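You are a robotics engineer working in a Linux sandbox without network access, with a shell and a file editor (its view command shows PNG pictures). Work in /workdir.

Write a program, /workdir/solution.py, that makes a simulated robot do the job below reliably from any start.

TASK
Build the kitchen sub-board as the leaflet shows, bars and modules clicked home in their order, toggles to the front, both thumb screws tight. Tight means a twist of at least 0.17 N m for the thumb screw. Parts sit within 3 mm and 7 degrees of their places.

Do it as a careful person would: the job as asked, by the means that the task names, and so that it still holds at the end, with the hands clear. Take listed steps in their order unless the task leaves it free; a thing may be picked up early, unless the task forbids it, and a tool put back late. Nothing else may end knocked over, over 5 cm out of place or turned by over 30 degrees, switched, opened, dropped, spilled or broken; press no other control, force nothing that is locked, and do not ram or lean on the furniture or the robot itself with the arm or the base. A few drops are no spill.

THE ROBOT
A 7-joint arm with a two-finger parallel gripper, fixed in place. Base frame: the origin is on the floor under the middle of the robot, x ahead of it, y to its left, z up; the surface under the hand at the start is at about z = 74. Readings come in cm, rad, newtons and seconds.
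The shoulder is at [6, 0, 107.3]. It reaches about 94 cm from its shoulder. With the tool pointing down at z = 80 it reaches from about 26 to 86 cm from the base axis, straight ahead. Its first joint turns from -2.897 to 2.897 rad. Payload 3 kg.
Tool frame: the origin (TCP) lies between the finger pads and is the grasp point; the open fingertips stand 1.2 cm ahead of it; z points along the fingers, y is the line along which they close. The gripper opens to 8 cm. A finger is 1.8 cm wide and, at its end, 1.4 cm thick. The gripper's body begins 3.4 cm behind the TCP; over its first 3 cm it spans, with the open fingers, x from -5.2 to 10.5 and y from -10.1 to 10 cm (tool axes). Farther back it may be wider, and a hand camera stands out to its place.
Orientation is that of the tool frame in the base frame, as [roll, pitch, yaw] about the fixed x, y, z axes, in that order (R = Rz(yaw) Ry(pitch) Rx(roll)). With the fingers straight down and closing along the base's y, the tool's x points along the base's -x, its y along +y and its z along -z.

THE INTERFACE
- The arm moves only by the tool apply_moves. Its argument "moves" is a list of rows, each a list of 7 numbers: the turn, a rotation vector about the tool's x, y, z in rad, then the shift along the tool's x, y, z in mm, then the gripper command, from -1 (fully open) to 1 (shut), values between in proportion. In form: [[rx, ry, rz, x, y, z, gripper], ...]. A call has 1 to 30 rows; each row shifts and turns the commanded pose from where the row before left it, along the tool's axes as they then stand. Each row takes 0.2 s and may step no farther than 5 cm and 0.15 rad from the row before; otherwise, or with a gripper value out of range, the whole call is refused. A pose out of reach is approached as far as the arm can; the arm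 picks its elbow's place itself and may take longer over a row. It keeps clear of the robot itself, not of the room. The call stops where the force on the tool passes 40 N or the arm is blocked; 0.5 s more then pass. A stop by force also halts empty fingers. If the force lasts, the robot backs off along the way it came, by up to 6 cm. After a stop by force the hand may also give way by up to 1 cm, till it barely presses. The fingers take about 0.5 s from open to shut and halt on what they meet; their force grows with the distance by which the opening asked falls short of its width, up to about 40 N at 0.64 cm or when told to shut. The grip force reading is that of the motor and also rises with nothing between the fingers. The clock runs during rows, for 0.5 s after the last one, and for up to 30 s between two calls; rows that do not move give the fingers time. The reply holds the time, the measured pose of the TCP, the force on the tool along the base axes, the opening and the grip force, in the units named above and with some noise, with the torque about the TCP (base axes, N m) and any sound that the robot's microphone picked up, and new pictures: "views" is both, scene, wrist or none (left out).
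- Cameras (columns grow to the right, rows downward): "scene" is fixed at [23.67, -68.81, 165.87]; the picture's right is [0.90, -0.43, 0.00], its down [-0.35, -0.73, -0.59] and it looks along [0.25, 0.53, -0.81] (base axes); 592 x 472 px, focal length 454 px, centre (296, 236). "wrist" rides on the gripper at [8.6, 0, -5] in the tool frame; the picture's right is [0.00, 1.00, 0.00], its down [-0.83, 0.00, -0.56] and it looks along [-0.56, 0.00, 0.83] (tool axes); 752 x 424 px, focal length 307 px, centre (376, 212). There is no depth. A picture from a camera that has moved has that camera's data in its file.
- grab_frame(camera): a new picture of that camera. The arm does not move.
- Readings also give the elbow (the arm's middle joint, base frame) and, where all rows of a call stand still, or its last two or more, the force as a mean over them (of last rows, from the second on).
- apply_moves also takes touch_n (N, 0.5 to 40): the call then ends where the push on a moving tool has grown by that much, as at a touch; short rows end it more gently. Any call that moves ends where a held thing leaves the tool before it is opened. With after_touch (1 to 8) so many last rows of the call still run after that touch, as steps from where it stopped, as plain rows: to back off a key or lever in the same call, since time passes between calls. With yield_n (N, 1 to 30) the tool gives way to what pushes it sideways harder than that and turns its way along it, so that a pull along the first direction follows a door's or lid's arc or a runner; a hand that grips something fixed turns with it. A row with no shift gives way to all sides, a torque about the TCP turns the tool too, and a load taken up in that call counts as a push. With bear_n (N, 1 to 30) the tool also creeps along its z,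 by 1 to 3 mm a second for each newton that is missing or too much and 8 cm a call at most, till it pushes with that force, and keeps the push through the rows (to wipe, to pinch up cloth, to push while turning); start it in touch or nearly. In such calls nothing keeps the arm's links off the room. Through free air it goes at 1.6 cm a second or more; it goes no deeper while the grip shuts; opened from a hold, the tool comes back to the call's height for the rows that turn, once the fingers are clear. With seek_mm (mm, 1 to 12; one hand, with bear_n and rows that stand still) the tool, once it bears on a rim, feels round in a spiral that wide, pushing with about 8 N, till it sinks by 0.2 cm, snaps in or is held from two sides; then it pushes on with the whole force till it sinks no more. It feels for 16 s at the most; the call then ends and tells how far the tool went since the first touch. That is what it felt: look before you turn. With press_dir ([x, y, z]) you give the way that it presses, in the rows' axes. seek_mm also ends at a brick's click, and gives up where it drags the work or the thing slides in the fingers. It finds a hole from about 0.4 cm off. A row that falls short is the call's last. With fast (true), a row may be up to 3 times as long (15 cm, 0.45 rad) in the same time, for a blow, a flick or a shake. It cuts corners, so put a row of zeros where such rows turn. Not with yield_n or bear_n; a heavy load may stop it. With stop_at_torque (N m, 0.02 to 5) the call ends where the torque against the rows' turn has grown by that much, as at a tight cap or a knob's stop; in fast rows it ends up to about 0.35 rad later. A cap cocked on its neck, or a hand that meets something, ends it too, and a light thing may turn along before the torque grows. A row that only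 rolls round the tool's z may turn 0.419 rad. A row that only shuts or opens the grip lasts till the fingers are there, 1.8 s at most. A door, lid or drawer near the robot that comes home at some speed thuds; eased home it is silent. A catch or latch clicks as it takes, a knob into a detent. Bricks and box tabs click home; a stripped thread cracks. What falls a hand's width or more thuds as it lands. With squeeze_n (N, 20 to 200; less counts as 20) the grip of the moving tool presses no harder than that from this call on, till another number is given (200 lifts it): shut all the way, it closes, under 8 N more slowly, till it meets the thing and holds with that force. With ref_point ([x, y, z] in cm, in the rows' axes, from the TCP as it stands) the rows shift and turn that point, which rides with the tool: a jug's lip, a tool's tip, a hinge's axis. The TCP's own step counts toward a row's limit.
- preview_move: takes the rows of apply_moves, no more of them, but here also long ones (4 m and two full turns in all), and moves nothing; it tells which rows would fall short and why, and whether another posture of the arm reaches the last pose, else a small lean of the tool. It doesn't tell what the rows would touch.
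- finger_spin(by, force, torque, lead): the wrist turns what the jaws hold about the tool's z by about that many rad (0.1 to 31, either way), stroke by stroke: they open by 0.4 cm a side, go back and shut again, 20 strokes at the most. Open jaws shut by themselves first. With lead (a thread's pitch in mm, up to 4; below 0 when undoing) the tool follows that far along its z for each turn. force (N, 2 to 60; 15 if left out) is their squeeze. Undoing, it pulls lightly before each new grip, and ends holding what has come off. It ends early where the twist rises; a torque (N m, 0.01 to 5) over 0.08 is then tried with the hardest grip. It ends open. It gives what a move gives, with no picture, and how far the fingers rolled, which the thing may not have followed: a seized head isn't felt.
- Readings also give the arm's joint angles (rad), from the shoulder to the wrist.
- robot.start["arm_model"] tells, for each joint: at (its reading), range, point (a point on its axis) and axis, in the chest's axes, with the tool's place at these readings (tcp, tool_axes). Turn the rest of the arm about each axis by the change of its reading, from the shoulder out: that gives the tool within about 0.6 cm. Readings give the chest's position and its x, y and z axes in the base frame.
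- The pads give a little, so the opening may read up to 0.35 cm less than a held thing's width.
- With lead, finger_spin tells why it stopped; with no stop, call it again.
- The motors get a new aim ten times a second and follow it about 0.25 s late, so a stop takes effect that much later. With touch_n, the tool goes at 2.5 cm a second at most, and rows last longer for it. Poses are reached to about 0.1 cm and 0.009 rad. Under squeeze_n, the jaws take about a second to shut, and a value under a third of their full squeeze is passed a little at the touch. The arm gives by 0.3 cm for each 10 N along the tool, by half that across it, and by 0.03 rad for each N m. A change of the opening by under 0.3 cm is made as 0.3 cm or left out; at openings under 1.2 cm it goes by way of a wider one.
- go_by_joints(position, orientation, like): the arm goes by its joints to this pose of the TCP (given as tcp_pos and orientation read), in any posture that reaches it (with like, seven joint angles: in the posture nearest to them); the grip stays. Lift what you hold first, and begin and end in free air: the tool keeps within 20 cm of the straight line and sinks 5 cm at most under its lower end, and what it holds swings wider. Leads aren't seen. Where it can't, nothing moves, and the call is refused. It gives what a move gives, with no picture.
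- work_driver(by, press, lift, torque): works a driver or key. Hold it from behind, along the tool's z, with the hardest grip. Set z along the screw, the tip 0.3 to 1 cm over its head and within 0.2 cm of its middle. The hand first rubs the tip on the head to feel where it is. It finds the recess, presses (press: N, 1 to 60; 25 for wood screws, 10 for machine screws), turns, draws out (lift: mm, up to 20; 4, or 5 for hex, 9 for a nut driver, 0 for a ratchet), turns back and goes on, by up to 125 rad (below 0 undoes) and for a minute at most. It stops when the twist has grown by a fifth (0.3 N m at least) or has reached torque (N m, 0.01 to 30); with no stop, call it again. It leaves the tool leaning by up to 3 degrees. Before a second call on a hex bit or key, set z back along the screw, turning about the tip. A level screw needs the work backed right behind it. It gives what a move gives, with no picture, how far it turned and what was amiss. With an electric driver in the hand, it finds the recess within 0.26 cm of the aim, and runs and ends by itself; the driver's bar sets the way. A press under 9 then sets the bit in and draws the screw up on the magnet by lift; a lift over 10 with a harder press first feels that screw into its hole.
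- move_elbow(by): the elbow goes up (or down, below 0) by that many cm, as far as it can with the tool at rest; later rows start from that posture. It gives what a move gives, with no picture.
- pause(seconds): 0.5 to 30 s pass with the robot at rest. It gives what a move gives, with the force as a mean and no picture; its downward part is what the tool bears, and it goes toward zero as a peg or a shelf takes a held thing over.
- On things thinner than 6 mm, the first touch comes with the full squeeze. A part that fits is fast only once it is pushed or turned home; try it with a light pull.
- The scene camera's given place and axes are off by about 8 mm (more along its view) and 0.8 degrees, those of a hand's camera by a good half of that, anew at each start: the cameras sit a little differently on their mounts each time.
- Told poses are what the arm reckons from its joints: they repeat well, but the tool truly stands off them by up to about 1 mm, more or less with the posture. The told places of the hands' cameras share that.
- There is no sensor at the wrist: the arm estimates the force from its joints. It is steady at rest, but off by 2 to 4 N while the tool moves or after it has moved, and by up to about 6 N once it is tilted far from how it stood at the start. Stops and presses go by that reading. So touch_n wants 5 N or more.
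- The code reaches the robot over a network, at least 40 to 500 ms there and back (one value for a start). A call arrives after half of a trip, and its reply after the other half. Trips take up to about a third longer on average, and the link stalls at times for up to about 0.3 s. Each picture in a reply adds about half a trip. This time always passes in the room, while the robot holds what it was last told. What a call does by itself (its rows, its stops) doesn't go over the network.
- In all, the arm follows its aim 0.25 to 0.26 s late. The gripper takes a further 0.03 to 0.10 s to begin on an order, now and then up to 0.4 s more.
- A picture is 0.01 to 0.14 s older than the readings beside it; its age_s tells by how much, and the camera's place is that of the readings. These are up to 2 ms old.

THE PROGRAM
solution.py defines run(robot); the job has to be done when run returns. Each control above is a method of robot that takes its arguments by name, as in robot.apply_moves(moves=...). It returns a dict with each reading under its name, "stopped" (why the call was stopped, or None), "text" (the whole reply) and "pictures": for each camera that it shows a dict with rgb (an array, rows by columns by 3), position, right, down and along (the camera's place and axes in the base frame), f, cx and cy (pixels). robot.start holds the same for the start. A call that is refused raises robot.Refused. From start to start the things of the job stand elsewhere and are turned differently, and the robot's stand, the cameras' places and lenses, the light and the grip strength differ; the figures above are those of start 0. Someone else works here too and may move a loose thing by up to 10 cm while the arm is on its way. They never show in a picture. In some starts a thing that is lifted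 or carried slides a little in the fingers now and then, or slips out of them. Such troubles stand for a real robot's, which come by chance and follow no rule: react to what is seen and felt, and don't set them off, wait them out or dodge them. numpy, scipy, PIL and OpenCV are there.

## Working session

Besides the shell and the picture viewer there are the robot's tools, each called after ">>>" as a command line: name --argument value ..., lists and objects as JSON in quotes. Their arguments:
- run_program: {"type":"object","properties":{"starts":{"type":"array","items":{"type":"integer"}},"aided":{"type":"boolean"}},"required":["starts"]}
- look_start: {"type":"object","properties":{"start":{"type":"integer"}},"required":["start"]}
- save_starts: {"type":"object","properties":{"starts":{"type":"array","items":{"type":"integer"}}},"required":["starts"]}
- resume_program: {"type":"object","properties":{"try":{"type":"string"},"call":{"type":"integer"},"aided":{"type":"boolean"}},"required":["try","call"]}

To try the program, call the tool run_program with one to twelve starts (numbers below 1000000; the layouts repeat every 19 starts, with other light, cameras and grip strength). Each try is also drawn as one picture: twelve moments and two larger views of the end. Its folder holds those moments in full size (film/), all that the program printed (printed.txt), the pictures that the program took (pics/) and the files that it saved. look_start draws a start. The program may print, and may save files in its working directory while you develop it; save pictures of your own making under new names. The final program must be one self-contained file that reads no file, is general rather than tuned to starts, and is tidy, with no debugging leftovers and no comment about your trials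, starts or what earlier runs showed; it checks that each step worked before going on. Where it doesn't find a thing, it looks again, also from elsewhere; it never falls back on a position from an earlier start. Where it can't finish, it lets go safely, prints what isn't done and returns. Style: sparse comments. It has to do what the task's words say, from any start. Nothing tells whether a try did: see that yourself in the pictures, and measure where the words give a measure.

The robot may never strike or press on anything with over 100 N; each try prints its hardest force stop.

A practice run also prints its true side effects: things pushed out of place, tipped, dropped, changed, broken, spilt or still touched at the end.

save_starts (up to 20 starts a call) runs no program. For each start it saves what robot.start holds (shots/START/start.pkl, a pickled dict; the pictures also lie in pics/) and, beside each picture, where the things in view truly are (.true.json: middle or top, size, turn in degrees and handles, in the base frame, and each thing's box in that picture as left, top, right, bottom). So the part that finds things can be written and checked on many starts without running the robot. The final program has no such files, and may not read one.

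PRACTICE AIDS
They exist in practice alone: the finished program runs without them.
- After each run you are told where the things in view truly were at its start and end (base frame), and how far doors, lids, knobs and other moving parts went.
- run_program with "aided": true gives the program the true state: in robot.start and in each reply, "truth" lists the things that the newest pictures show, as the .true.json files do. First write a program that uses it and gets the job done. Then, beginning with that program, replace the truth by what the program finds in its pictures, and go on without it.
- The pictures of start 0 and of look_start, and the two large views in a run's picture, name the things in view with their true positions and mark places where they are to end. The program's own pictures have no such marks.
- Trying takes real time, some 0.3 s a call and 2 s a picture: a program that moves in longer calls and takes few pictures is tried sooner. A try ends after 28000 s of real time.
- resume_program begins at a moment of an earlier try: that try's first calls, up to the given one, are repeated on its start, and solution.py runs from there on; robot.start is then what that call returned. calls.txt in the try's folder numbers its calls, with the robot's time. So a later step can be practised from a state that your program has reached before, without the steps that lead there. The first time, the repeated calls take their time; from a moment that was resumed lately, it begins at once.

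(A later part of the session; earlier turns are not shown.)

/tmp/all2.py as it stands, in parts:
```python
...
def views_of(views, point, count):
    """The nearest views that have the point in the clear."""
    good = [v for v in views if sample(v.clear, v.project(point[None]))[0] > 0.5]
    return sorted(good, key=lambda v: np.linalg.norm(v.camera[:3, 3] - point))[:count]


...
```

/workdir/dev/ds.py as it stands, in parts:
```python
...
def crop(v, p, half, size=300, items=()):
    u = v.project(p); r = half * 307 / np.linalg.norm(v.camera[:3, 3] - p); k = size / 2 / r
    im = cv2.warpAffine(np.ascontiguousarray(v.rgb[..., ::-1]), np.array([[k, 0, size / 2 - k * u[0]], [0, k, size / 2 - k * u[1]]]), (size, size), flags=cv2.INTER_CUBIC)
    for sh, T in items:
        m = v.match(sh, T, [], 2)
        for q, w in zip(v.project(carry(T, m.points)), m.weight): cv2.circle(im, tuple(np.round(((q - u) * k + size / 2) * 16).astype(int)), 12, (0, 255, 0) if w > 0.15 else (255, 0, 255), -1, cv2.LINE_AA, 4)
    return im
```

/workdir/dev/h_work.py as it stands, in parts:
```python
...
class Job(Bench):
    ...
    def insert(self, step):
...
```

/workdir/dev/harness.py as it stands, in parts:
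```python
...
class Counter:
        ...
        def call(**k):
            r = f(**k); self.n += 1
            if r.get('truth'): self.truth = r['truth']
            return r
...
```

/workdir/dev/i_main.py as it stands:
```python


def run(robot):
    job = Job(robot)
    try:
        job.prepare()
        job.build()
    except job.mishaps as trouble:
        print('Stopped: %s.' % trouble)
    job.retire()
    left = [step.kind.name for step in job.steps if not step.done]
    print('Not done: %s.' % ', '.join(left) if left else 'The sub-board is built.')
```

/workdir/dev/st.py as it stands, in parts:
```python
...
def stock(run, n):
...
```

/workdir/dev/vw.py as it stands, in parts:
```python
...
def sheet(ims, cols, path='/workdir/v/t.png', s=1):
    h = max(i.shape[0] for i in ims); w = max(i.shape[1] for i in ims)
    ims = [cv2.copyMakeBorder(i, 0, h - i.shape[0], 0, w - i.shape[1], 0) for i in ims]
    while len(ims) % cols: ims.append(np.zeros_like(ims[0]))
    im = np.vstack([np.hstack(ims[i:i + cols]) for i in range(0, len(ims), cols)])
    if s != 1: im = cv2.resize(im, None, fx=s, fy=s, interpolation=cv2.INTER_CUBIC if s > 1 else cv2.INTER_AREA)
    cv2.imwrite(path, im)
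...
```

```bash
cd /workdir
cat > dev/lg.sh <<'E'
#!/bin/bash
# usage: lg.sh run start  -> compact log
grep -E 'TROUBLE|==|short|doubt|add |blocked|caught|doomed|Error|heard (thud|cr)|found' /workdir/runs/$1_start$2/log.txt | sed -E 's/ +/ /g; s/\[ /[/g; s/ \]/]/g; s/ breaker//; s/ module//' | cut -c1-${3:-120}
E
chmod +x dev/lg.sh; dev/lg.sh 025 30
```

```text
0 doomed [np.int64(1), np.int64(2), np.int64(3), np.int64(5), np.int64(11), np.int64(16)]
41 add screw block 0.61 [6.46 57.24 75.] [-0. 0. 1.]
41 found 23 [0. 0. 0.6 0.6 0.6 0.6 0.6 0.6 0.6 0.6 0.6 0.6 0.41 0.59 0.6 0.6 0.54 0.53 0.53 0.52 0.58 0.58 0.6]
41 == grommet final [0. 0. 1.66] 0.98 [0.05] [25.11 37.65 75.25] t=99
68 == grommet final [0. 0. 1.66] 0.98 [0.05] [37.58 25.56 75.26] t=181
79 TROUBLE DROPPED grommet [42.95 35.35 86.25] t=206
90 add grommet 0.65 [42.94 35.35 78.41] [-0.61 -0.11 0.78]
90 == grommet final [0.47 0. 2.3] 0.98 [38.47] [42.94 35.35 78.41] t=228
116 == grommet final [0. 0. 1.66] 0.98 [0.05] [68.5 11.13 75.27] t=304
126 TROUBLE DROPPED grommet [55.67 44.71 86.16] t=328
137 add grommet 0.48 [35.83 18.77 75.23] [-0. 0. 1.]
137 == grommet final [-0.23 0. 1.66] 0.98 [0.] [35.83 18.77 75.23] t=350
144 TROUBLE the grommet does not come with the fingers [36.05 18.97 75.76] t=367
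156 add grommet 0.65 [49.16 33.97 76.94] [0.01 0.02 1.]
156 == grommet final [-0.47 0. 2.52] 0.98 [1.27] [49.16 33.97 76.94] t=403
182 == grommet final [0. 0. 1.66] 0.98 [0.05] [59.12 7.13 75.27] t=464
184 short [-0.03 -0.03 0.38] [-0. 0. 0.] [0.54 0.35 -0.39 2.27 0.25 0.57 -0.76] [0.76] False
193 TROUBLE DROPPED grommet [54.44 46.75 86.43] t=491
205 add grommet 0.52 [34.39 20.55 74.49] [0. 1. 0.]
205 == grommet aside [0. 1.25 2.52] 2.86 [30.] [34.39 20.55 74.49] t=519
213 TROUBLE the grommet does not come with the fingers [35.37 21.45 75.7] t=537
265 add grommet 0.71 [54.5 46.83 76.94] [-0. 0.01 1.]
275 == neutral bar final [2.68 0. 3.14] 0.82 [0.05] [55.99 26.51 75.2] t=714
277 short [-0.02 0.03 0.35] [0. -0. -0.] [0.39 0.41 0.05 2.11 -0.04 0.62 -2.06] [0.92] False
307 == earth bar final [-2.68 0. 3.14] 0.82 [0.05] [46.76 19.07 75.21] t=770
309 short [-0.03 0.16 0.7] [0. 0. -0.] [0.33 0.16 0.05 2.54 -0.03 0.44 -1.9] [0.5] False
313 blocked [-0.03 0.05 0.48] [-0.7 0.4 1.7] stopped in row 18: the force on the tool changed by as much 
313 TROUBLE something is in the way [48.48 17.07 77.65] t=782
325 doubt earth bar 0.00 0.59
325 add earth bar 0.61 [51.97 15.37 75.18] [-0. -0. 1.]
325 == earth bar final [-2.68 0. 3.14] 0.82 [0.] [51.97 15.37 75.18] t=815
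336 TROUBLE DROPPED earth bar [50.91 47.39 87.77] t=843
347 add earth bar 0.60 [53.95 45.47 77.27] [-0.02 -0.4 0.92]
347 == drag earth bar [53.95 45.47 77.27] [54.16 45.37 79.73] [-3. 0. 0.]
349 short [-0.24 -0.02 0.21] [0. -0. 0.01] [0.79 0.61 -0.04 1.76 0.04 0.77 1.26] [0.8] False
367 add earth bar 0.63 [53.16 45.89 77.06] [0. 0.54 0.84]
367 == drag earth bar [53.16 45.89 77.06] [53.11 45.85 79.67] [-2.6 -1.5 0.]
386 add earth bar 0.57 [52.62 45.37 76.96] [-0. 0. 1.]
395 == main switch final [0. 0. 5.78] 4.48 [0.05] [23.4 58.53 77.68] t=1042
396 short [0.14 0.27 0.73] [0. -0. -0.] [1.03 0.5 0.26 2. -0.2 0.67 -0.91] [1.05] False
417 == safety switch final [0. 0. 5.78] 4.48 [0.05] [17.43 63.72 77.68] t=1080
418 short [0.12 -0.08 0.77] [0. 0. -0.] [1.11 0.61 0.31 1.82 -0.26 0.75 -0.9] [1.16] False
443 short [-0.06 0.06 0.49] [-0. -0. 0.01] [1.15 0.86 0.41 1.36 -0.23 0.97 -1.32] [0.85] False
448 == surge carrier aside [1.01 -3.18 4.66] 1.81 [29.95] [10.43 74.56 74.86] t=1140
470 == surge carrier final [0.51 -3.18 4.5] 1.81 [0.] [15.96 64.49 76.2] t=1190
493 short [0.1 0.14 0.37] [-0. -0. -0.01] [1.28 0.48 0.36 1.99 -0.09 0.63 -0.93] [1.05] False
495 == surge cartridge aside [1.49 0. 2.55] 4.48 [55.02] [-0.53 63.94 74.84] t=1242
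512 == surge cartridge final [0.5 0. 2.94] 4.48 [0.] [0.72 72.9 75.78] t=1281
536 == 32 A aside [0. -1.35 5.8] 1.74 [14.97] [30.98 79.82 77.67] t=1327
539 short [0.07 0.15 0.38] [-0. -0. -0.] [1.32 1.1 -0.02 0.94 -0.19 0.92 0.86] [0.42] False
556 == 32 A final [0.51 0. 5.78] 4.48 [0.] [15.99 64.43 77.69] t=1366
582 == 20 A final [0.51 0. 5.78] 4.48 [0.05] [24.82 49.9 77.69] t=1412
585 short [0.09 -0.07 0.68] [0.01 0.01 0.] [0.59 0.39 0.59 2.26 -0.41 0.59 -1.44] [0.76] False
594 TROUBLE DROPPED 20 A [46.23 43.51 90.72] t=1431
668 add 20 A 0.31 [54.81 37.2 78.63] [0.71 0.28 -0.65]
668 == 20 A aside [0. 0. -0.4] 1.74 [49.66] [54.81 37.2 78.63] t=1669
677 TROUBLE the 20 A does not come with the fingers [55.69 34.23 81.21] t=1699
709 short [-0.25 0.17 -0.08] [-0. -0.01 0.] [1.24 0.54 0.14 1.24 -0.03 1.35 1.8] [0.31] False
751 add 20 A 0.30 [54.89 37.03 78.58] [0.7 0.26 -0.67]
751 == 20 A aside [0. -0.9 -0.4] 1.74 [48.2] [54.89 37.03 78.58] t=1937
758 TROUBLE the 20 A does not come with the fingers [54.97 33.68 81.06] t=1967
831 add 20 A 0.29 [54.97 37.04 78.61] [0.7 0.25 -0.67]
831 == 20 A aside [0. 0. -0.4] 1.74 [48.28] [54.97 37.04 78.61] t=2204
840 TROUBLE the 20 A does not come with the fingers [55.83 34.04 81.34] t=2235
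913 add 20 A 0.32 [54.87 37.07 78.52] [0.7 0.25 -0.67]
913 == 20 A aside [0. -0.9 -0.4] 1.74 [48.08] [54.87 37.07 78.52] t=2471
923 TROUBLE the 20 A does not come with the fingers [54.91 33.71 80.99] t=2503
925 short [-0.22 -0.05 -0.2] [-0. -0. -0.] [0.76 0.27 -0.05 2. 0.03 0.87 1.18] [0.88] False
997 add 20 A 0.30 [54.77 37.19 78.34] [0.7 0.26 -0.67]
997 == 20 A rough [0.1 -1.74 2.36] 4.50 [17.19] [54.77 37.19 78.34] t=2740
1008 caught [1.9 -0.1 0.9] [0.37 -0.42 0.03] stopped in row 2: the force on the tool changed by as much as was asked; th
1009 TROUBLE the 20 A does not come with the fingers [53.87 35.03 78.91] t=2777
1011 short [-0.23 0.48 -0.11] [0. 0. -0.01] [1.03 0.28 -0.34 2.01 0.12 0.87 1.1] [0.88] False
1083 add 20 A 0.29 [54.83 37.02 78.51] [0.7 0.23 -0.67]
1083 == 20 A rough [0.19 -0.06 2.81] 4.80 [17.19] [54.83 37.02 78.51] t=3018
1093 caught [0.2 0.2 2.6] [0.17 -0.35 0.04] stopped in row 2: the force on the tool changed by as much as was asked; the
1094 TROUBLE the 20 A does not come with the fingers [55.06 36.21 79.26] t=3057
1097 short [-0.22 0.24 0.16] [0.01 -0. -0.01] [1.23 0.32 -0.55 2.01 0.21 0.88 1.04] [0.88] False
1202 == 20 A final [0.51 0. 5.78] 4.48 [0.05] [38.86 71.1 77.67] t=3439
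1223 == 16 A final [0.51 0. 5.78] 4.48 [0.05] [31.82 71.9 77.67] t=3496
1224 short [-0.08 0.02 0.72] [0.01 0. 0.] [1.31 0.96 -0.14 1.16 0.13 1.04 -1.42] [0.68] False
1256 TROUBLE the 20 A is not in sight [47.15 42.59 85.33] t=3564
1260 short [0.02 0.1 0.67] [-0. -0. -0.] [1.52 0.28 -0.67 2.09 0.24 0.84 1.03] [0.88] False
1270 add 20 A 0.78 [51.34 38.62 77.42] [0.99 0.06 0.09]
1270 == 20 A aside [0.76 0.45 3.54] 6.09 [6.42] [51.34 38.62 77.42] t=3595
1288 == 20 A aside [1.01 0. 6.06] 4.48 [30.] [58.45 15.23 74.87] t=3653
1307 == 20 A final [0.51 0. 5.78] 4.48 [0.] [58.45 15.23 77.69] t=3696
1333 == 16 A aside [0. -1.35 6.36] 1.74 [14.96] [18.29 81.81 77.67] t=3746
1334 short [-0.31 -0.08 0.78] [0. 0. 0.01] [1.56 1.07 -0.18 1.03 -0.02 0.86 0.72] [0.55] False
1355 == 16 A final [0.51 0. 5.78] 4.48 [0.] [2.41 74.6 77.69] t=3788
1378 == 10 A final [0.51 0. 5.78] 4.48 [0.05] [35.28 61.59 77.68] t=3832
1381 short [-0.12 0.15 0.54] [-0. -0. -0.] [0.92 0.68 0.23 1.68 -0.19 0.81 -1.27] [1.07] False
1405 short [0.12 0.09 0.84] [0. 0. -0.] [1.45 1. -0.1 0.98 0. 1.07 0.69] [0.47] False
1407 == blank aside [0. -0.45 4.11] 1.74 [14.96] [23.4 80.78 77.28] t=3885
1423 == blank final [0.51 0. 5.78] 4.48 [0.] [21.09 66.13 77.3] t=3926
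1433 heard thud
1433 TROUBLE DROPPED blank [26.86 63.45 90.58] t=3947
1444 add blank 0.68 [25.44 64.33 77.3] [0. 0. 1.]
1446 == blank final [0.51 0. 5.78] 4.48 [0.] [25.4 64.31 77.3] t=3976
1472 short [0.13 0.01 0.68] [-0. -0. 0.] [1.21 0.37 -0.37 2.05 0.19 0.82 -0.05] [0.99] False
1482 == cover final [-1.1 -5.49 3.96] 0.72 [0.05] [79.58 31.08 75.94] t=4062
1504 == thumb screw final [0.24 0. 3.08] 2.44 [0.05] [7.85 54.65 76.11] t=4113
1534 == thumb screw final [-0.24 0. 3.08] 2.44 [0.05] [5.2 59.59 76.1] t=4327
```

```bash
cd /workdir; dev/lg.sh 025 32
```

```text
0 doomed [np.int64(0), np.int64(1), np.int64(3), np.int64(12), np.int64(13), np.int64(16)]
41 add screw block 0.61 [34.24 37.75 74.99] [0. 0. 1.]
41 found 23 [0. 0. 0.6 0.6 0.6 0.6 0.59 0.6 0.6 0.6 0.6 0.6 0.33 0.6 0.6 0.6 0.6 0.59 0.54 0.52 0.59 0.58 0.6]
41 == grommet final [-1.17 0. 1.66] 0.98 [0.01] [42.29 -10.85 75.16] t=110
50 TROUBLE DROPPED grommet [45.05 0.61 86.58] t=163
61 add grommet 0.66 [52.43 -3.82 76.71] [-0.01 1. 0.04]
61 == grommet aside [0. 1.39 1.24] 2.47 [2.4] [52.43 -3.82 76.71] t=188
75 TROUBLE it slipped out of the fingers [46.85 -35.51 83.75] t=233
87 add grommet 0.68 [48. -35.62 74.49] [0. 1. 0.]
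87 == grommet final [-0.23 0. 1.66] 0.98 [0.01] [47.05 -17. 75.16] t=262
114 == grommet final [0. 0. 1.66] 0.98 [0.01] [35.92 -40.9 75.17] t=333
123 heard thud
123 TROUBLE it slipped out of the fingers [45.36 -20.43 86.12] t=360
134 add grommet 0.63 [55.67 -19.84 74.49] [-0. 1. -0.]
134 == grommet aside [-0.47 0. 2.09] 0.98 [30.01] [34.03 0.67 75.16] t=389
155 == grommet final [0. 0. 1.66] 0.98 [0.] [44.51 -45.05 75.23] t=440
184 == grommet aside [0. 1.11 1.88] 2.86 [0.] [55.67 -19.84 74.49] t=505
194 short [-0.11 -0.17 0.24] [-0.01 0. -0.] [-0.78 0.54 0.06 1.88 -0.04 0.73 -0.31] [1.16] False
202 == grommet aside [0. 1.11 1.24] 2.86 [0.] [47.98 -35.62 74.49] t=543
218 == grommet aside [0. 1.25 2.52] 2.86 [30.] [54.11 -42.65 74.49] t=575
236 == grommet final [0. 0. 1.66] 0.98 [0.] [54.11 -45.05 75.23] t=619
264 short [-0.11 0.13 0.35] [0. -0. 0.] [0.17 0.37 -0.08 2.18 0.05 0.59 1.63] [0.41] False
271 TROUBLE the grommet is upside down [61.58 5.46 85.63] t=704
274 short [0.04 -0.05 0.35] [0. 0. 0.] [0.18 0.13 -0.01 2.22 0. 0.79 1.21] [0.82] False
284 == grommet aside [1.4 0. -0.26] 0.98 [29.99] [61.66 5.48 77.25] t=732
303 == grommet aside [0. 1.25 2.52] 2.86 [30.] [44.5 -40.25 74.49] t=776
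323 == grommet final [0. 0. 1.66] 0.98 [0.] [42.11 -42.65 75.23] t=827
354 TROUBLE the grommet is upside down [61.57 5.5 85.79] t=902
365 == grommet aside [1.4 0. -0.47] 0.98 [29.99] [61.66 5.44 77.23] t=928
383 == grommet aside [0.93 0. 2.52] 0.98 [35.] [51.71 -45.05 75.43] t=970
400 == grommet final [0. 0. 1.66] 0.98 [0.] [51.71 -45.05 75.23] t=1014
424 == grommet aside [-1.17 0. 2.3] 0.98 [55.] [42.11 -42.65 75.43] t=1077
435 short [0.02 -0.01 0.33] [0. -0. -0.] [-0.8 0.34 0.02 2.26 1.69 0.21 -2.01] [0.75] False
443 == grommet final [0. 0. 1.66] 0.98 [0.] [44.51 -42.65 75.23] t=1123
454 TROUBLE DROPPED grommet [61.42 -8.74 86.7] t=1150
465 add grommet 0.65 [56.64 -11.47 76.04] [-0.02 0.98 -0.19]
465 == drag grommet [56.64 -11.47 76.04] [56.69 -11.42 77.97] [1.5 2.6 0.]
485 add grommet 0.46 [58.06 -9.66 76.] [0. 1. -0.08]
485 == grommet aside [0.7 1.25 1.24] 2.47 [4.68] [58.06 -9.66 76.] t=1263
493 TROUBLE the grommet does not come with the fingers [57.44 -9.65 77.23] t=1300
505 add grommet 0.79 [57.85 -9.72 75.98] [-0.02 -1. 0.03]
505 == drag grommet [57.85 -9.72 75.98] [57.89 -9.68 77.71] [0.75 1.3 0.]
524 add grommet 0.76 [57.95 -9.51 75.97] [-0. -1. 0.02]
524 == drag grommet [57.95 -9.51 75.97] [57.99 -9.47 77.68] [0.75 1.3 0.]
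543 add grommet 0.75 [57.93 -9.44 76.05] [-0.01 -1. 0.02]
543 == drag grommet [57.93 -9.44 76.05] [57.98 -9.69 77.77] [0. 1.5 0.]
545 short [-0.19 0.2 0.13] [-0. 0. 0.] [0.73 0.49 -0.89 2.26 0.64 0.66 0.42] [0.74] False
563 add grommet 0.74 [57.8 -8.83 75.97] [-0. -1. 0.01]
563 == grommet aside [0. 1.25 1.45] 2.86 [0.34] [57.8 -8.83 75.97] t=1561
580 == grommet aside [0. 1.25 2.52] 2.86 [30.] [54.11 -42.65 74.49] t=1618
598 == grommet final [0. 0. 1.66] 0.98 [0.] [54.11 -42.65 75.23] t=1658
621 == neutral bar final [2.68 0. 3.14] 0.82 [0.01] [36.59 -26.54 75.11] t=1722
654 == earth bar aside [0. 1.05 1.18] 2.36 [29.99] [45.35 -25.79 74.62] t=1796
656 short [-0.04 -0.02 0.42] [0. -0. 0.] [-0.45 0.21 -0.23 2.44 0.98 0.71 -2.31] [0.58] False
675 == earth bar aside [0. 0. 1.92] 1.38 [60.] [44.5 -28.25 77.99] t=1847
698 == earth bar final [-2.68 0. 3.14] 0.82 [0.] [44.5 -28.25 75.18] t=1903
720 short [0.25 0.25 0.04] [0. 0. -0.] [0.08 0.31 -0.18 2.29 0.1 0.56 -1.74] [0.76] False
730 == main switch final [0. 0. 5.78] 4.48 [0.01] [41.02 24.94 77.61] t=1969
731 short [-0.13 -0.03 0.56] [-0. 0. 0.] [0.51 0.1 0.1 2.63 -0.02 0.41 -0.94] [0.4] False
755 == safety switch final [0. 0. 5.78] 4.48 [0.01] [45.39 34.66 77.61] t=2019
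756 short [0.09 -0.02 0.5] [0. -0. -0.] [0.65 0.3 0.07 2.31 -0.04 0.53 -0.74] [0.72] False
780 short [-0.03 -0.04 0.51] [-0. 0. 0.] [0.85 0.36 0.12 2.16 0.07 0.53 -0.75] [0.88] False
782 == surge carrier aside [1.01 -3.18 4.66] 1.81 [45.01] [37.99 51.67 74.79] t=2075
800 == surge carrier final [0.51 -3.18 4.5] 1.81 [0.] [42.07 58.15 76.19] t=2121
824 short [0.01 -0.07 0.47] [-0. 0. -0.01] [0.89 0.42 -0.1 2.04 0.26 0.67 -1.57] [0.99] False
826 == surge cartridge aside [0.75 0. 1.79] 4.48 [0.01] [45.75 45.94 74.76] t=2179
844 == surge cartridge aside [0.99 0. 2.94] 4.48 [30.] [44.47 53.35 74.84] t=2219
880 add surge cartridge 0.69 [44.48 53.33 75.78] [0. -0. 1.]
882 == surge cartridge final [0.5 0. 2.94] 4.48 [0.] [44.47 53.33 75.78] t=2316
906 == 32 A final [0.51 0. 5.78] 4.48 [0.01] [55.77 38.91 77.6] t=2366
909 short [0.03 0.09 0.51] [0. -0.01 0.01] [0.75 0.54 -0.1 1.91 0.09 0.71 -1.18] [1.13] False
933 == 20 A final [0.51 0. 5.78] 4.48 [0.01] [49.38 19.18 77.61] t=2418
934 short [-0.05 0.11 0.47] [0. 0. -0.] [0.61 0.18 -0.2 2.5 0.07 0.46 -1.18] [0.54] False
958 == 16 A final [0.51 0. 5.78] 4.48 [0.01] [57.32 29.17 77.6] t=2467
961 short [-0.1 -0.07 0.35] [-0. -0. -0.] [0.7 0.44 -0.19 2.07 0.14 0.64 -1.18] [0.96] False
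971 TROUBLE DROPPED 16 A [57.29 7.05 90.63] t=2492
983 add 16 A 0.72 [70.59 3.77 74.87] [-1. 0. -0.]
983 == 16 A final [0.51 0. 5.78] 4.48 [0.01] [71.12 45.03 77.6] t=2524
1004 == 20 A final [0.51 0. 5.78] 4.48 [0.01] [57.37 25.1 77.61] t=2572
1007 short [0.07 0.06 0.39] [-0. -0. 0.] [0.67 0.4 -0.22 2.15 0.15 0.6 -1.11] [0.88] False
1016 TROUBLE DROPPED 20 A [56.82 4.23 90.67] t=2595
1090 add 20 A 0.30 [55.42 -13.81 78.76] [0.33 0.77 -0.55]
1090 == 20 A aside [0. -0.9 0.16] 1.74 [56.3] [55.42 -13.81 78.76] t=2858
1098 TROUBLE the 20 A does not come with the fingers [51.62 -14.2 79.99] t=2893
1117 short [0.33 0.03 0.13] [0. 0. 0.01] [-0.55 0.03 -0.12 1.99 -0.07 1.1 -1.84] [1.06] False
1173 add 20 A 0.30 [55.17 -13.76 78.57] [0.33 0.73 -0.6]
1173 == 20 A aside [0. 2.24 0.16] 1.74 [42.98] [55.17 -13.76 78.57] t=3163
1181 TROUBLE the 20 A does not come with the fingers [53.83 -14.97 82.29] t=3197
1206 short [-0.22 0.17 -0.26] [-0. 0. 0.] [0.27 0.29 0.44 1.66 -0.18 1.32 -0.47] [1.17] False
1249 short [0.16 0.02 0.26] [-0.01 -0. -0.] [-0.26 0.14 -0.29 2.17 0.05 0.95 -0.04] [0.87] False
1259 short [-0.61 0.03 0.16] [0. -0. 0.01] [0.74 0.57 0.06 1.55 -0.04 1.03 1.22] [0.89] False
1269 add 20 A 0.29 [75.38 30.73 82.97] [-0.76 0.13 -0.64]
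1269 == 20 A aside [-1.01 0. 5.78] 4.48 [12.35] [75.38 30.73 82.97] t=3524
1280 TROUBLE the 20 A does not come with the fingers [77.68 30.4 82.35] t=3557
1295 short [-0.38 -0.09 0.02] [-0. 0. -0.01] [-0.2 0.14 -0.15 1.89 -0.1 1.43 -0.34] [1.14] False
1355 add 20 A 0.31 [54.95 -13.81 78.69] [0.33 0.82 -0.46]
1355 == 20 A aside [0. 1.35 -0.4] 1.74 [62.4] [54.95 -13.81 78.69] t=3815
1364 TROUBLE the 20 A does not come with the fingers [51.96 -14.9 81.7] t=3850
1369 short [0.16 0.24 0.08] [0. -0. 0.] [-0.4 0.02 0.12 2.33 -0. 0.91 0.] [0.71] False
1439 add 20 A 0.29 [55.17 -13.77 78.67] [0.33 0.86 -0.39]
1439 == 20 A rough [0.12 3.28 1.97] 5.10 [17.19] [55.17 -13.77 78.67] t=4123
1450 TROUBLE the 20 A does not come with the fingers [55.09 -14.94 82.2] t=4163
1461 add 20 A 0.28 [78.97 3.61 74.87] [-1. -0. 0.]
1461 TROUBLE the 20 A cannot be taken [55.83 -15.79 96.41] t=4190
1473 add 20 A 0.66 [78.17 10.51 77.69] [-0.6 0.76 -0.25]
1473 == 20 A aside [-1.01 0.45 3.54] 6.09 [52.84] [78.17 10.51 77.69] t=4227
1492 == 20 A aside [-1.01 0. 6.06] 4.48 [45.] [54.08 36.55 74.87] t=4287
1494 short [-0.14 0.02 -0.31] [-0. -0. -0.] [0.48 0.58 0.43 1.91 -1.16 1.19 -0.74] [1.1] False
1504 heard thud
1504 TROUBLE it slipped out of the fingers [53.57 35.49 90.88] t=4320
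1518 add 20 A 0.75 [56.52 38.86 74.87] [-1. 0. 0.]
1518 == 20 A aside [-1.01 0. 6.06] 4.48 [35.] [56.52 38.86 74.87] t=4358
1537 == 20 A final [0.51 0. 5.78] 4.48 [0.] [56.48 41.35 77.69] t=4406
1561 == 16 A aside [-0.76 0. 5.49] 4.48 [0.] [70.64 3.77 74.87] t=4458
1564 short [0.02 0.04 0.4] [0. 0. 0.] [-0.23 0.57 0.33 1.89 -0.27 0.72 0.98] [1.15] False
1582 == 16 A aside [-1.01 0. 6.06] 4.48 [30.] [49.28 34.15 74.87] t=4502
1601 == 16 A final [0.51 0. 5.78] 4.48 [0.] [49.28 34.15 77.69] t=4549
1630 == 10 A final [0.51 0. 5.78] 4.48 [0.01] [61.73 17.85 77.61] t=4607
1633 short [0.02 0.08 0.55] [0. -0. 0.] [0.04 0.44 0.26 2.09 -0.19 0.64 -1.21] [0.94] False
1658 short [0.1 -0.1 0.36] [-0. 0. 0.] [0.62 0.7 -0.09 1.57 0. 0.75 0.48] [1.03] False
1660 == blank aside [1.01 0. 6.06] 4.48 [29.99] [71.13 37.08 74.79] t=4674
1677 == blank final [0.51 0. 5.78] 4.48 [0.] [63.68 31.75 77.3] t=4720
1688 TROUBLE DROPPED blank [63.01 7.67 91.14] t=4746
1699 add blank 0.76 [69.7 1.04 74.87] [-1. 0. 0.]
1704 == blank aside [-1.26 0.45 3.54] 6.09 [15.] [69.71 1.03 74.87] t=4795
1716 short [-0.22 0.19 -0.14] [-0. -0. -0.01] [0.38 0.7 0.09 1.53 -0.04 1.17 0.08] [1.03] False
1724 == blank aside [-1.01 0. 6.06] 4.48 [30.] [63.68 29.35 74.87] t=4843
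1745 == blank final [0.51 0. 5.78] 4.48 [0.] [63.68 29.35 77.3] t=4892
1747 short [-0.26 -0.21 -0.15] [0. 0.01 0.] [0.05 0.64 0.47 1.79 -0.4 0.79 -2.43] [0.97] False
1770 short [0.1 -0.03 0.45] [-0. -0. 0.] [-0.12 0.06 0.11 2.48 -0. 0.68 0.01] [0.56] False
1780 == cover final [-0. -5.49 3.96] 0.72 [0.01] [70.94 -28.66 75.85] t=4977
1800 == thumb screw final [0.24 0. 3.08] 2.44 [0.01] [33.89 35.12 76.02] t=5027
1833 == thumb screw final [-0.24 0. 3.08] 2.44 [0.01] [34.47 40.69 76.02] t=5261
```

```bash
cd /workdir; grep -E '^(30[7-9]|31[0-3]) ' runs/025_start30/log.txt | cut -c1-200; grep -E '^(59[4-9]|6[0-7][0-9]) ' runs/025_start30/log.txt | cut -c1-200; ls runs/025_start30/stock* | tr '\n' ' ' | sed 's#runs/025_start30/stock##g'; echo; grep -E '^10[1-9][0-9] ' runs/025_start32/log.txt | cut -c1-200;  cat dev/st.py
```

```text
307   after 0.46 [ 0.46 -0.09  0.88] home True
307 == earth bar final [-2.68  0.    3.14] 0.82 [0.05] [46.76 19.07 75.21] t=770
309   short [-0.03  0.16  0.7 ] [ 0.  0. -0.] [ 0.33  0.16  0.05  2.54 -0.03  0.44 -1.9 ] [0.5] False
311   relook 0.62/0.59 [-0.35 -0.59  0.  ] 0.01
313   blocked [-0.03  0.05  0.48] [-0.7  0.4  1.7] stopped in row 18: the force on the tool changed by as much 
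313 TROUBLE something is in the way [48.48 17.07 77.65] t=782
594 TROUBLE DROPPED 20 A breaker [46.23 43.51 90.72] t=1431
606 anyhow 20 A breaker [0.22 0.21 0.21 0.21] [27]
646 anyhow 20 A breaker [0.22 0.2  0.2  0.2 ] [19]
657 anyhow 20 A breaker [0.26 0.24 0.24 0.22] []
668 anyhow 20 A breaker [0.31 0.28 0.28 0.27] []
668 add 20 A breaker 0.31 [54.81 37.2  78.63] [ 0.71  0.28 -0.65]
668 == 20 A breaker aside [ 0.   0.  -0.4] 1.74 [49.66] [54.81 37.2  78.63] t=1669
670   relook 0.16/0.31 [-6.79  1.11  0.  ] 0.29
674   second 0.09 [-0.16  0.26 -0.15] 0.19
676   width 1.19 0.10 off [ 0.16  0.58 -0.22] [-0.01 -0.11 -0.3 ]
677 TROUBLE the 20 A breaker does not come with the fingers [55.69 34.23 81.21] t=1699
0090.pkl 0137.pkl 0156.pkl 0205.pkl 0225.pkl 0254.pkl 0265.pkl 0325.pkl 0347.pkl 0367.pkl 0386.pkl 0606.pkl 0635.pkl 0646.pkl 0657.pkl 0668.pkl 0688.pkl 0718.pkl 0729.pkl 0740.pkl 0751.pkl 0769.pkl 0798.pkl 0809.pkl 0820.pkl 0831.pkl 0851.pkl 0880.pkl 0891.pkl 0902.pkl 0913.pkl 0935.pkl 0964.pkl 0975.pkl 0986.pkl 0997.pkl 1021.pkl 1050.pkl 1061.pkl 1072.pkl 1083.pkl 1107.pkl 1136.pkl 1147.pkl 1158.pkl 1169.pkl 1180.pkl 1191.pkl 1202.pkl 1270.pkl 1444.pkl 1482.pkl 
1012   second 0.67 [ 0.02  0.06 -0.16] 0.15
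1013   width 4.49 21.70 off [ 0.17 -0.39  0.7 ] [ 0.08  0.01 -0.28]
1016 TROUBLE DROPPED 20 A breaker [56.82  4.23 90.67] t=2595
1028 anyhow 20 A breaker [0.21 0.2  0.2  0.2 ] [11]
1068 anyhow 20 A breaker [0.21 0.2  0.19 0.19] [7]
1079 anyhow 20 A breaker [0.19 0.19 0.18 0.18] [6]
1090 anyhow 20 A breaker [0.3  0.24 0.22 0.22] [28]
1090 add 20 A breaker 0.30 [ 55.42 -13.81  78.76] [ 0.33  0.77 -0.55]
1090 == 20 A breaker aside [ 0.   -0.9   0.16] 1.74 [56.3] [ 55.42 -13.81  78.76] t=2858
1092   relook 0.02/0.30 [-3.09  0.57 -0.  ] 1.16
1095   second 0.02 [-3.57  0.56 -0.06] 0.11
1097   width 1.19 0.10 off [-0.5   0.14  0.28] [-0.14 -0.11  0.05]
1098 TROUBLE the 20 A breaker does not come with the fingers [ 51.62 -14.2   79.99] t=2893
from ds import *
def stock(run, n):
    d = pickle.load(open(glob.glob('/workdir/runs/%s/stock%04d.pkl' % (run.replace(':', '_start'), n))[0], 'rb'))
    vs = []
    for x in d['views']:
        v = View(dict(rgb=x['rgb'], right=X, down=Y, along=Z, position=0 * X, f=x['f'], cx=376, cy=212), d['mount'], x['tool']); v.opening = x['opening']; v.hide_fingers(0.15); vs.append(v)
    things = []
    for n_, T, m, f in d['things']:
        t = Thing(KIND[n_], T, m); t.fitted = f; things.append(t)
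    return d, vs, things
if __name__ == '__main__':
    d, vs, things = stock(sys.argv[1], int(sys.argv[2])); half = float(sys.argv[3]) if len(sys.argv) > 3 else 14
    p = np.array(eval(sys.argv[4])) if len(sys.argv) > 4 else d['point']
    print(d['point'], len(vs))
    sheet([crop(v, p, half, 440) for v in views_of(vs, p, 6)], 3)
```

```bash
cd /workdir/dev; export OMP_NUM_THREADS=1 OPENBLAS_NUM_THREADS=1; python st.py 025:30 606 15 '[49,41,77]'
```

```text
[45.83 43.9  76.  ] 5
```

View /workdir/v/t.png

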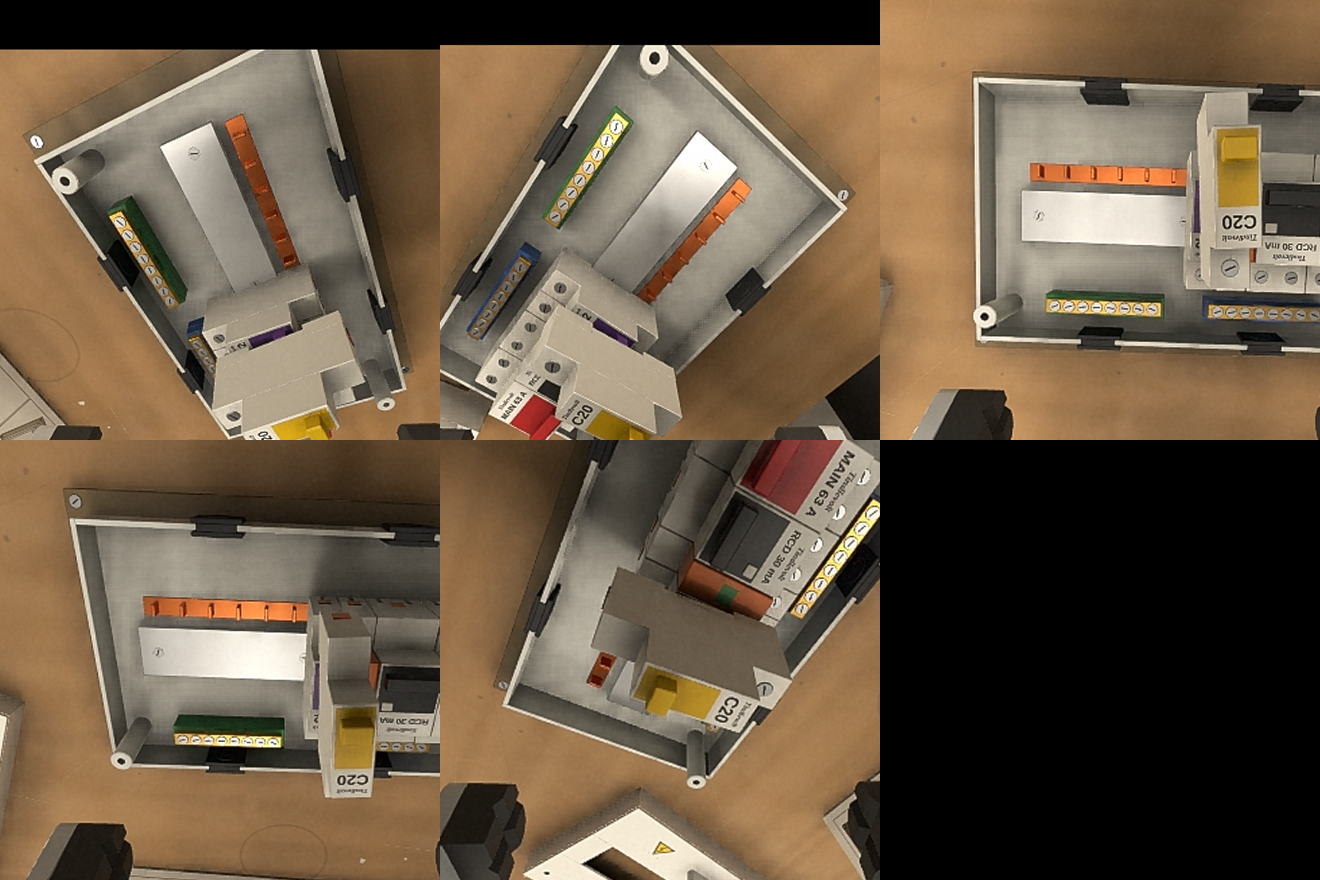

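```bash
cd /workdir/dev; export OMP_NUM_THREADS=1 OPENBLAS_NUM_THREADS=1; cat > /tmp/a.py <<'E'
import sys; sys.path.insert(0,'/workdir/dev')
from st import *
ims=[]
for n,p,h in ((137,[35.83,18.77,75.23],7),(205,[34.39,20.55,74.49],7),(325,[49,17,75],9)):
    d,vs,things=stock('025:30',n); p=np.array(p)
    vv=views_of(vs,p,4); ims+=[crop(v,p,h,300) for v in vv]+[np.zeros((300,300,3),np.uint8)]*(4-len(vv))
sheet(ims,4)
E
python /tmp/a.py; grep -E '^(13[0-9]|14[0-4]|20[0-9]|21[0-3]) ' ../runs/025_start30/log.txt | cut -c1-150
```

```text
137 add grommet 0.48 [35.83 18.77 75.23] [-0.  0.  1.]
137 == grommet final [-0.23  0.    1.66] 0.98 [0.] [35.83 18.77 75.23] t=350
139   relook 0.24/0.48 [ 1.37 -1.06 -0.  ] 3.73
142   second 0.11 [ 0.35 -0.35 -0.02] 1.25
143   width 0.54 0.10 off [-0.64  0.22  0.98] [-0.21  0.11 -0.15]
144 TROUBLE the grommet does not come with the fingers [36.05 18.97 75.76] t=367
205 add grommet 0.52 [34.39 20.55 74.49] [0. 1. 0.]
205 == grommet aside [0.   1.25 2.52] 2.86 [30.] [34.39 20.55 74.49] t=519
207   relook 0.20/0.52 [-3.87  4.06 -0.  ] 3.40
210   second 0.18 [ 1.14 -0.59  0.23] 3.52
212   width 2.35 0.20 off [-0.38 -0.19 -0.52] [-0.09 -0.09 -0.19]
213 TROUBLE the grommet does not come with the fingers [35.37 21.45 75.7 ] t=537
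```

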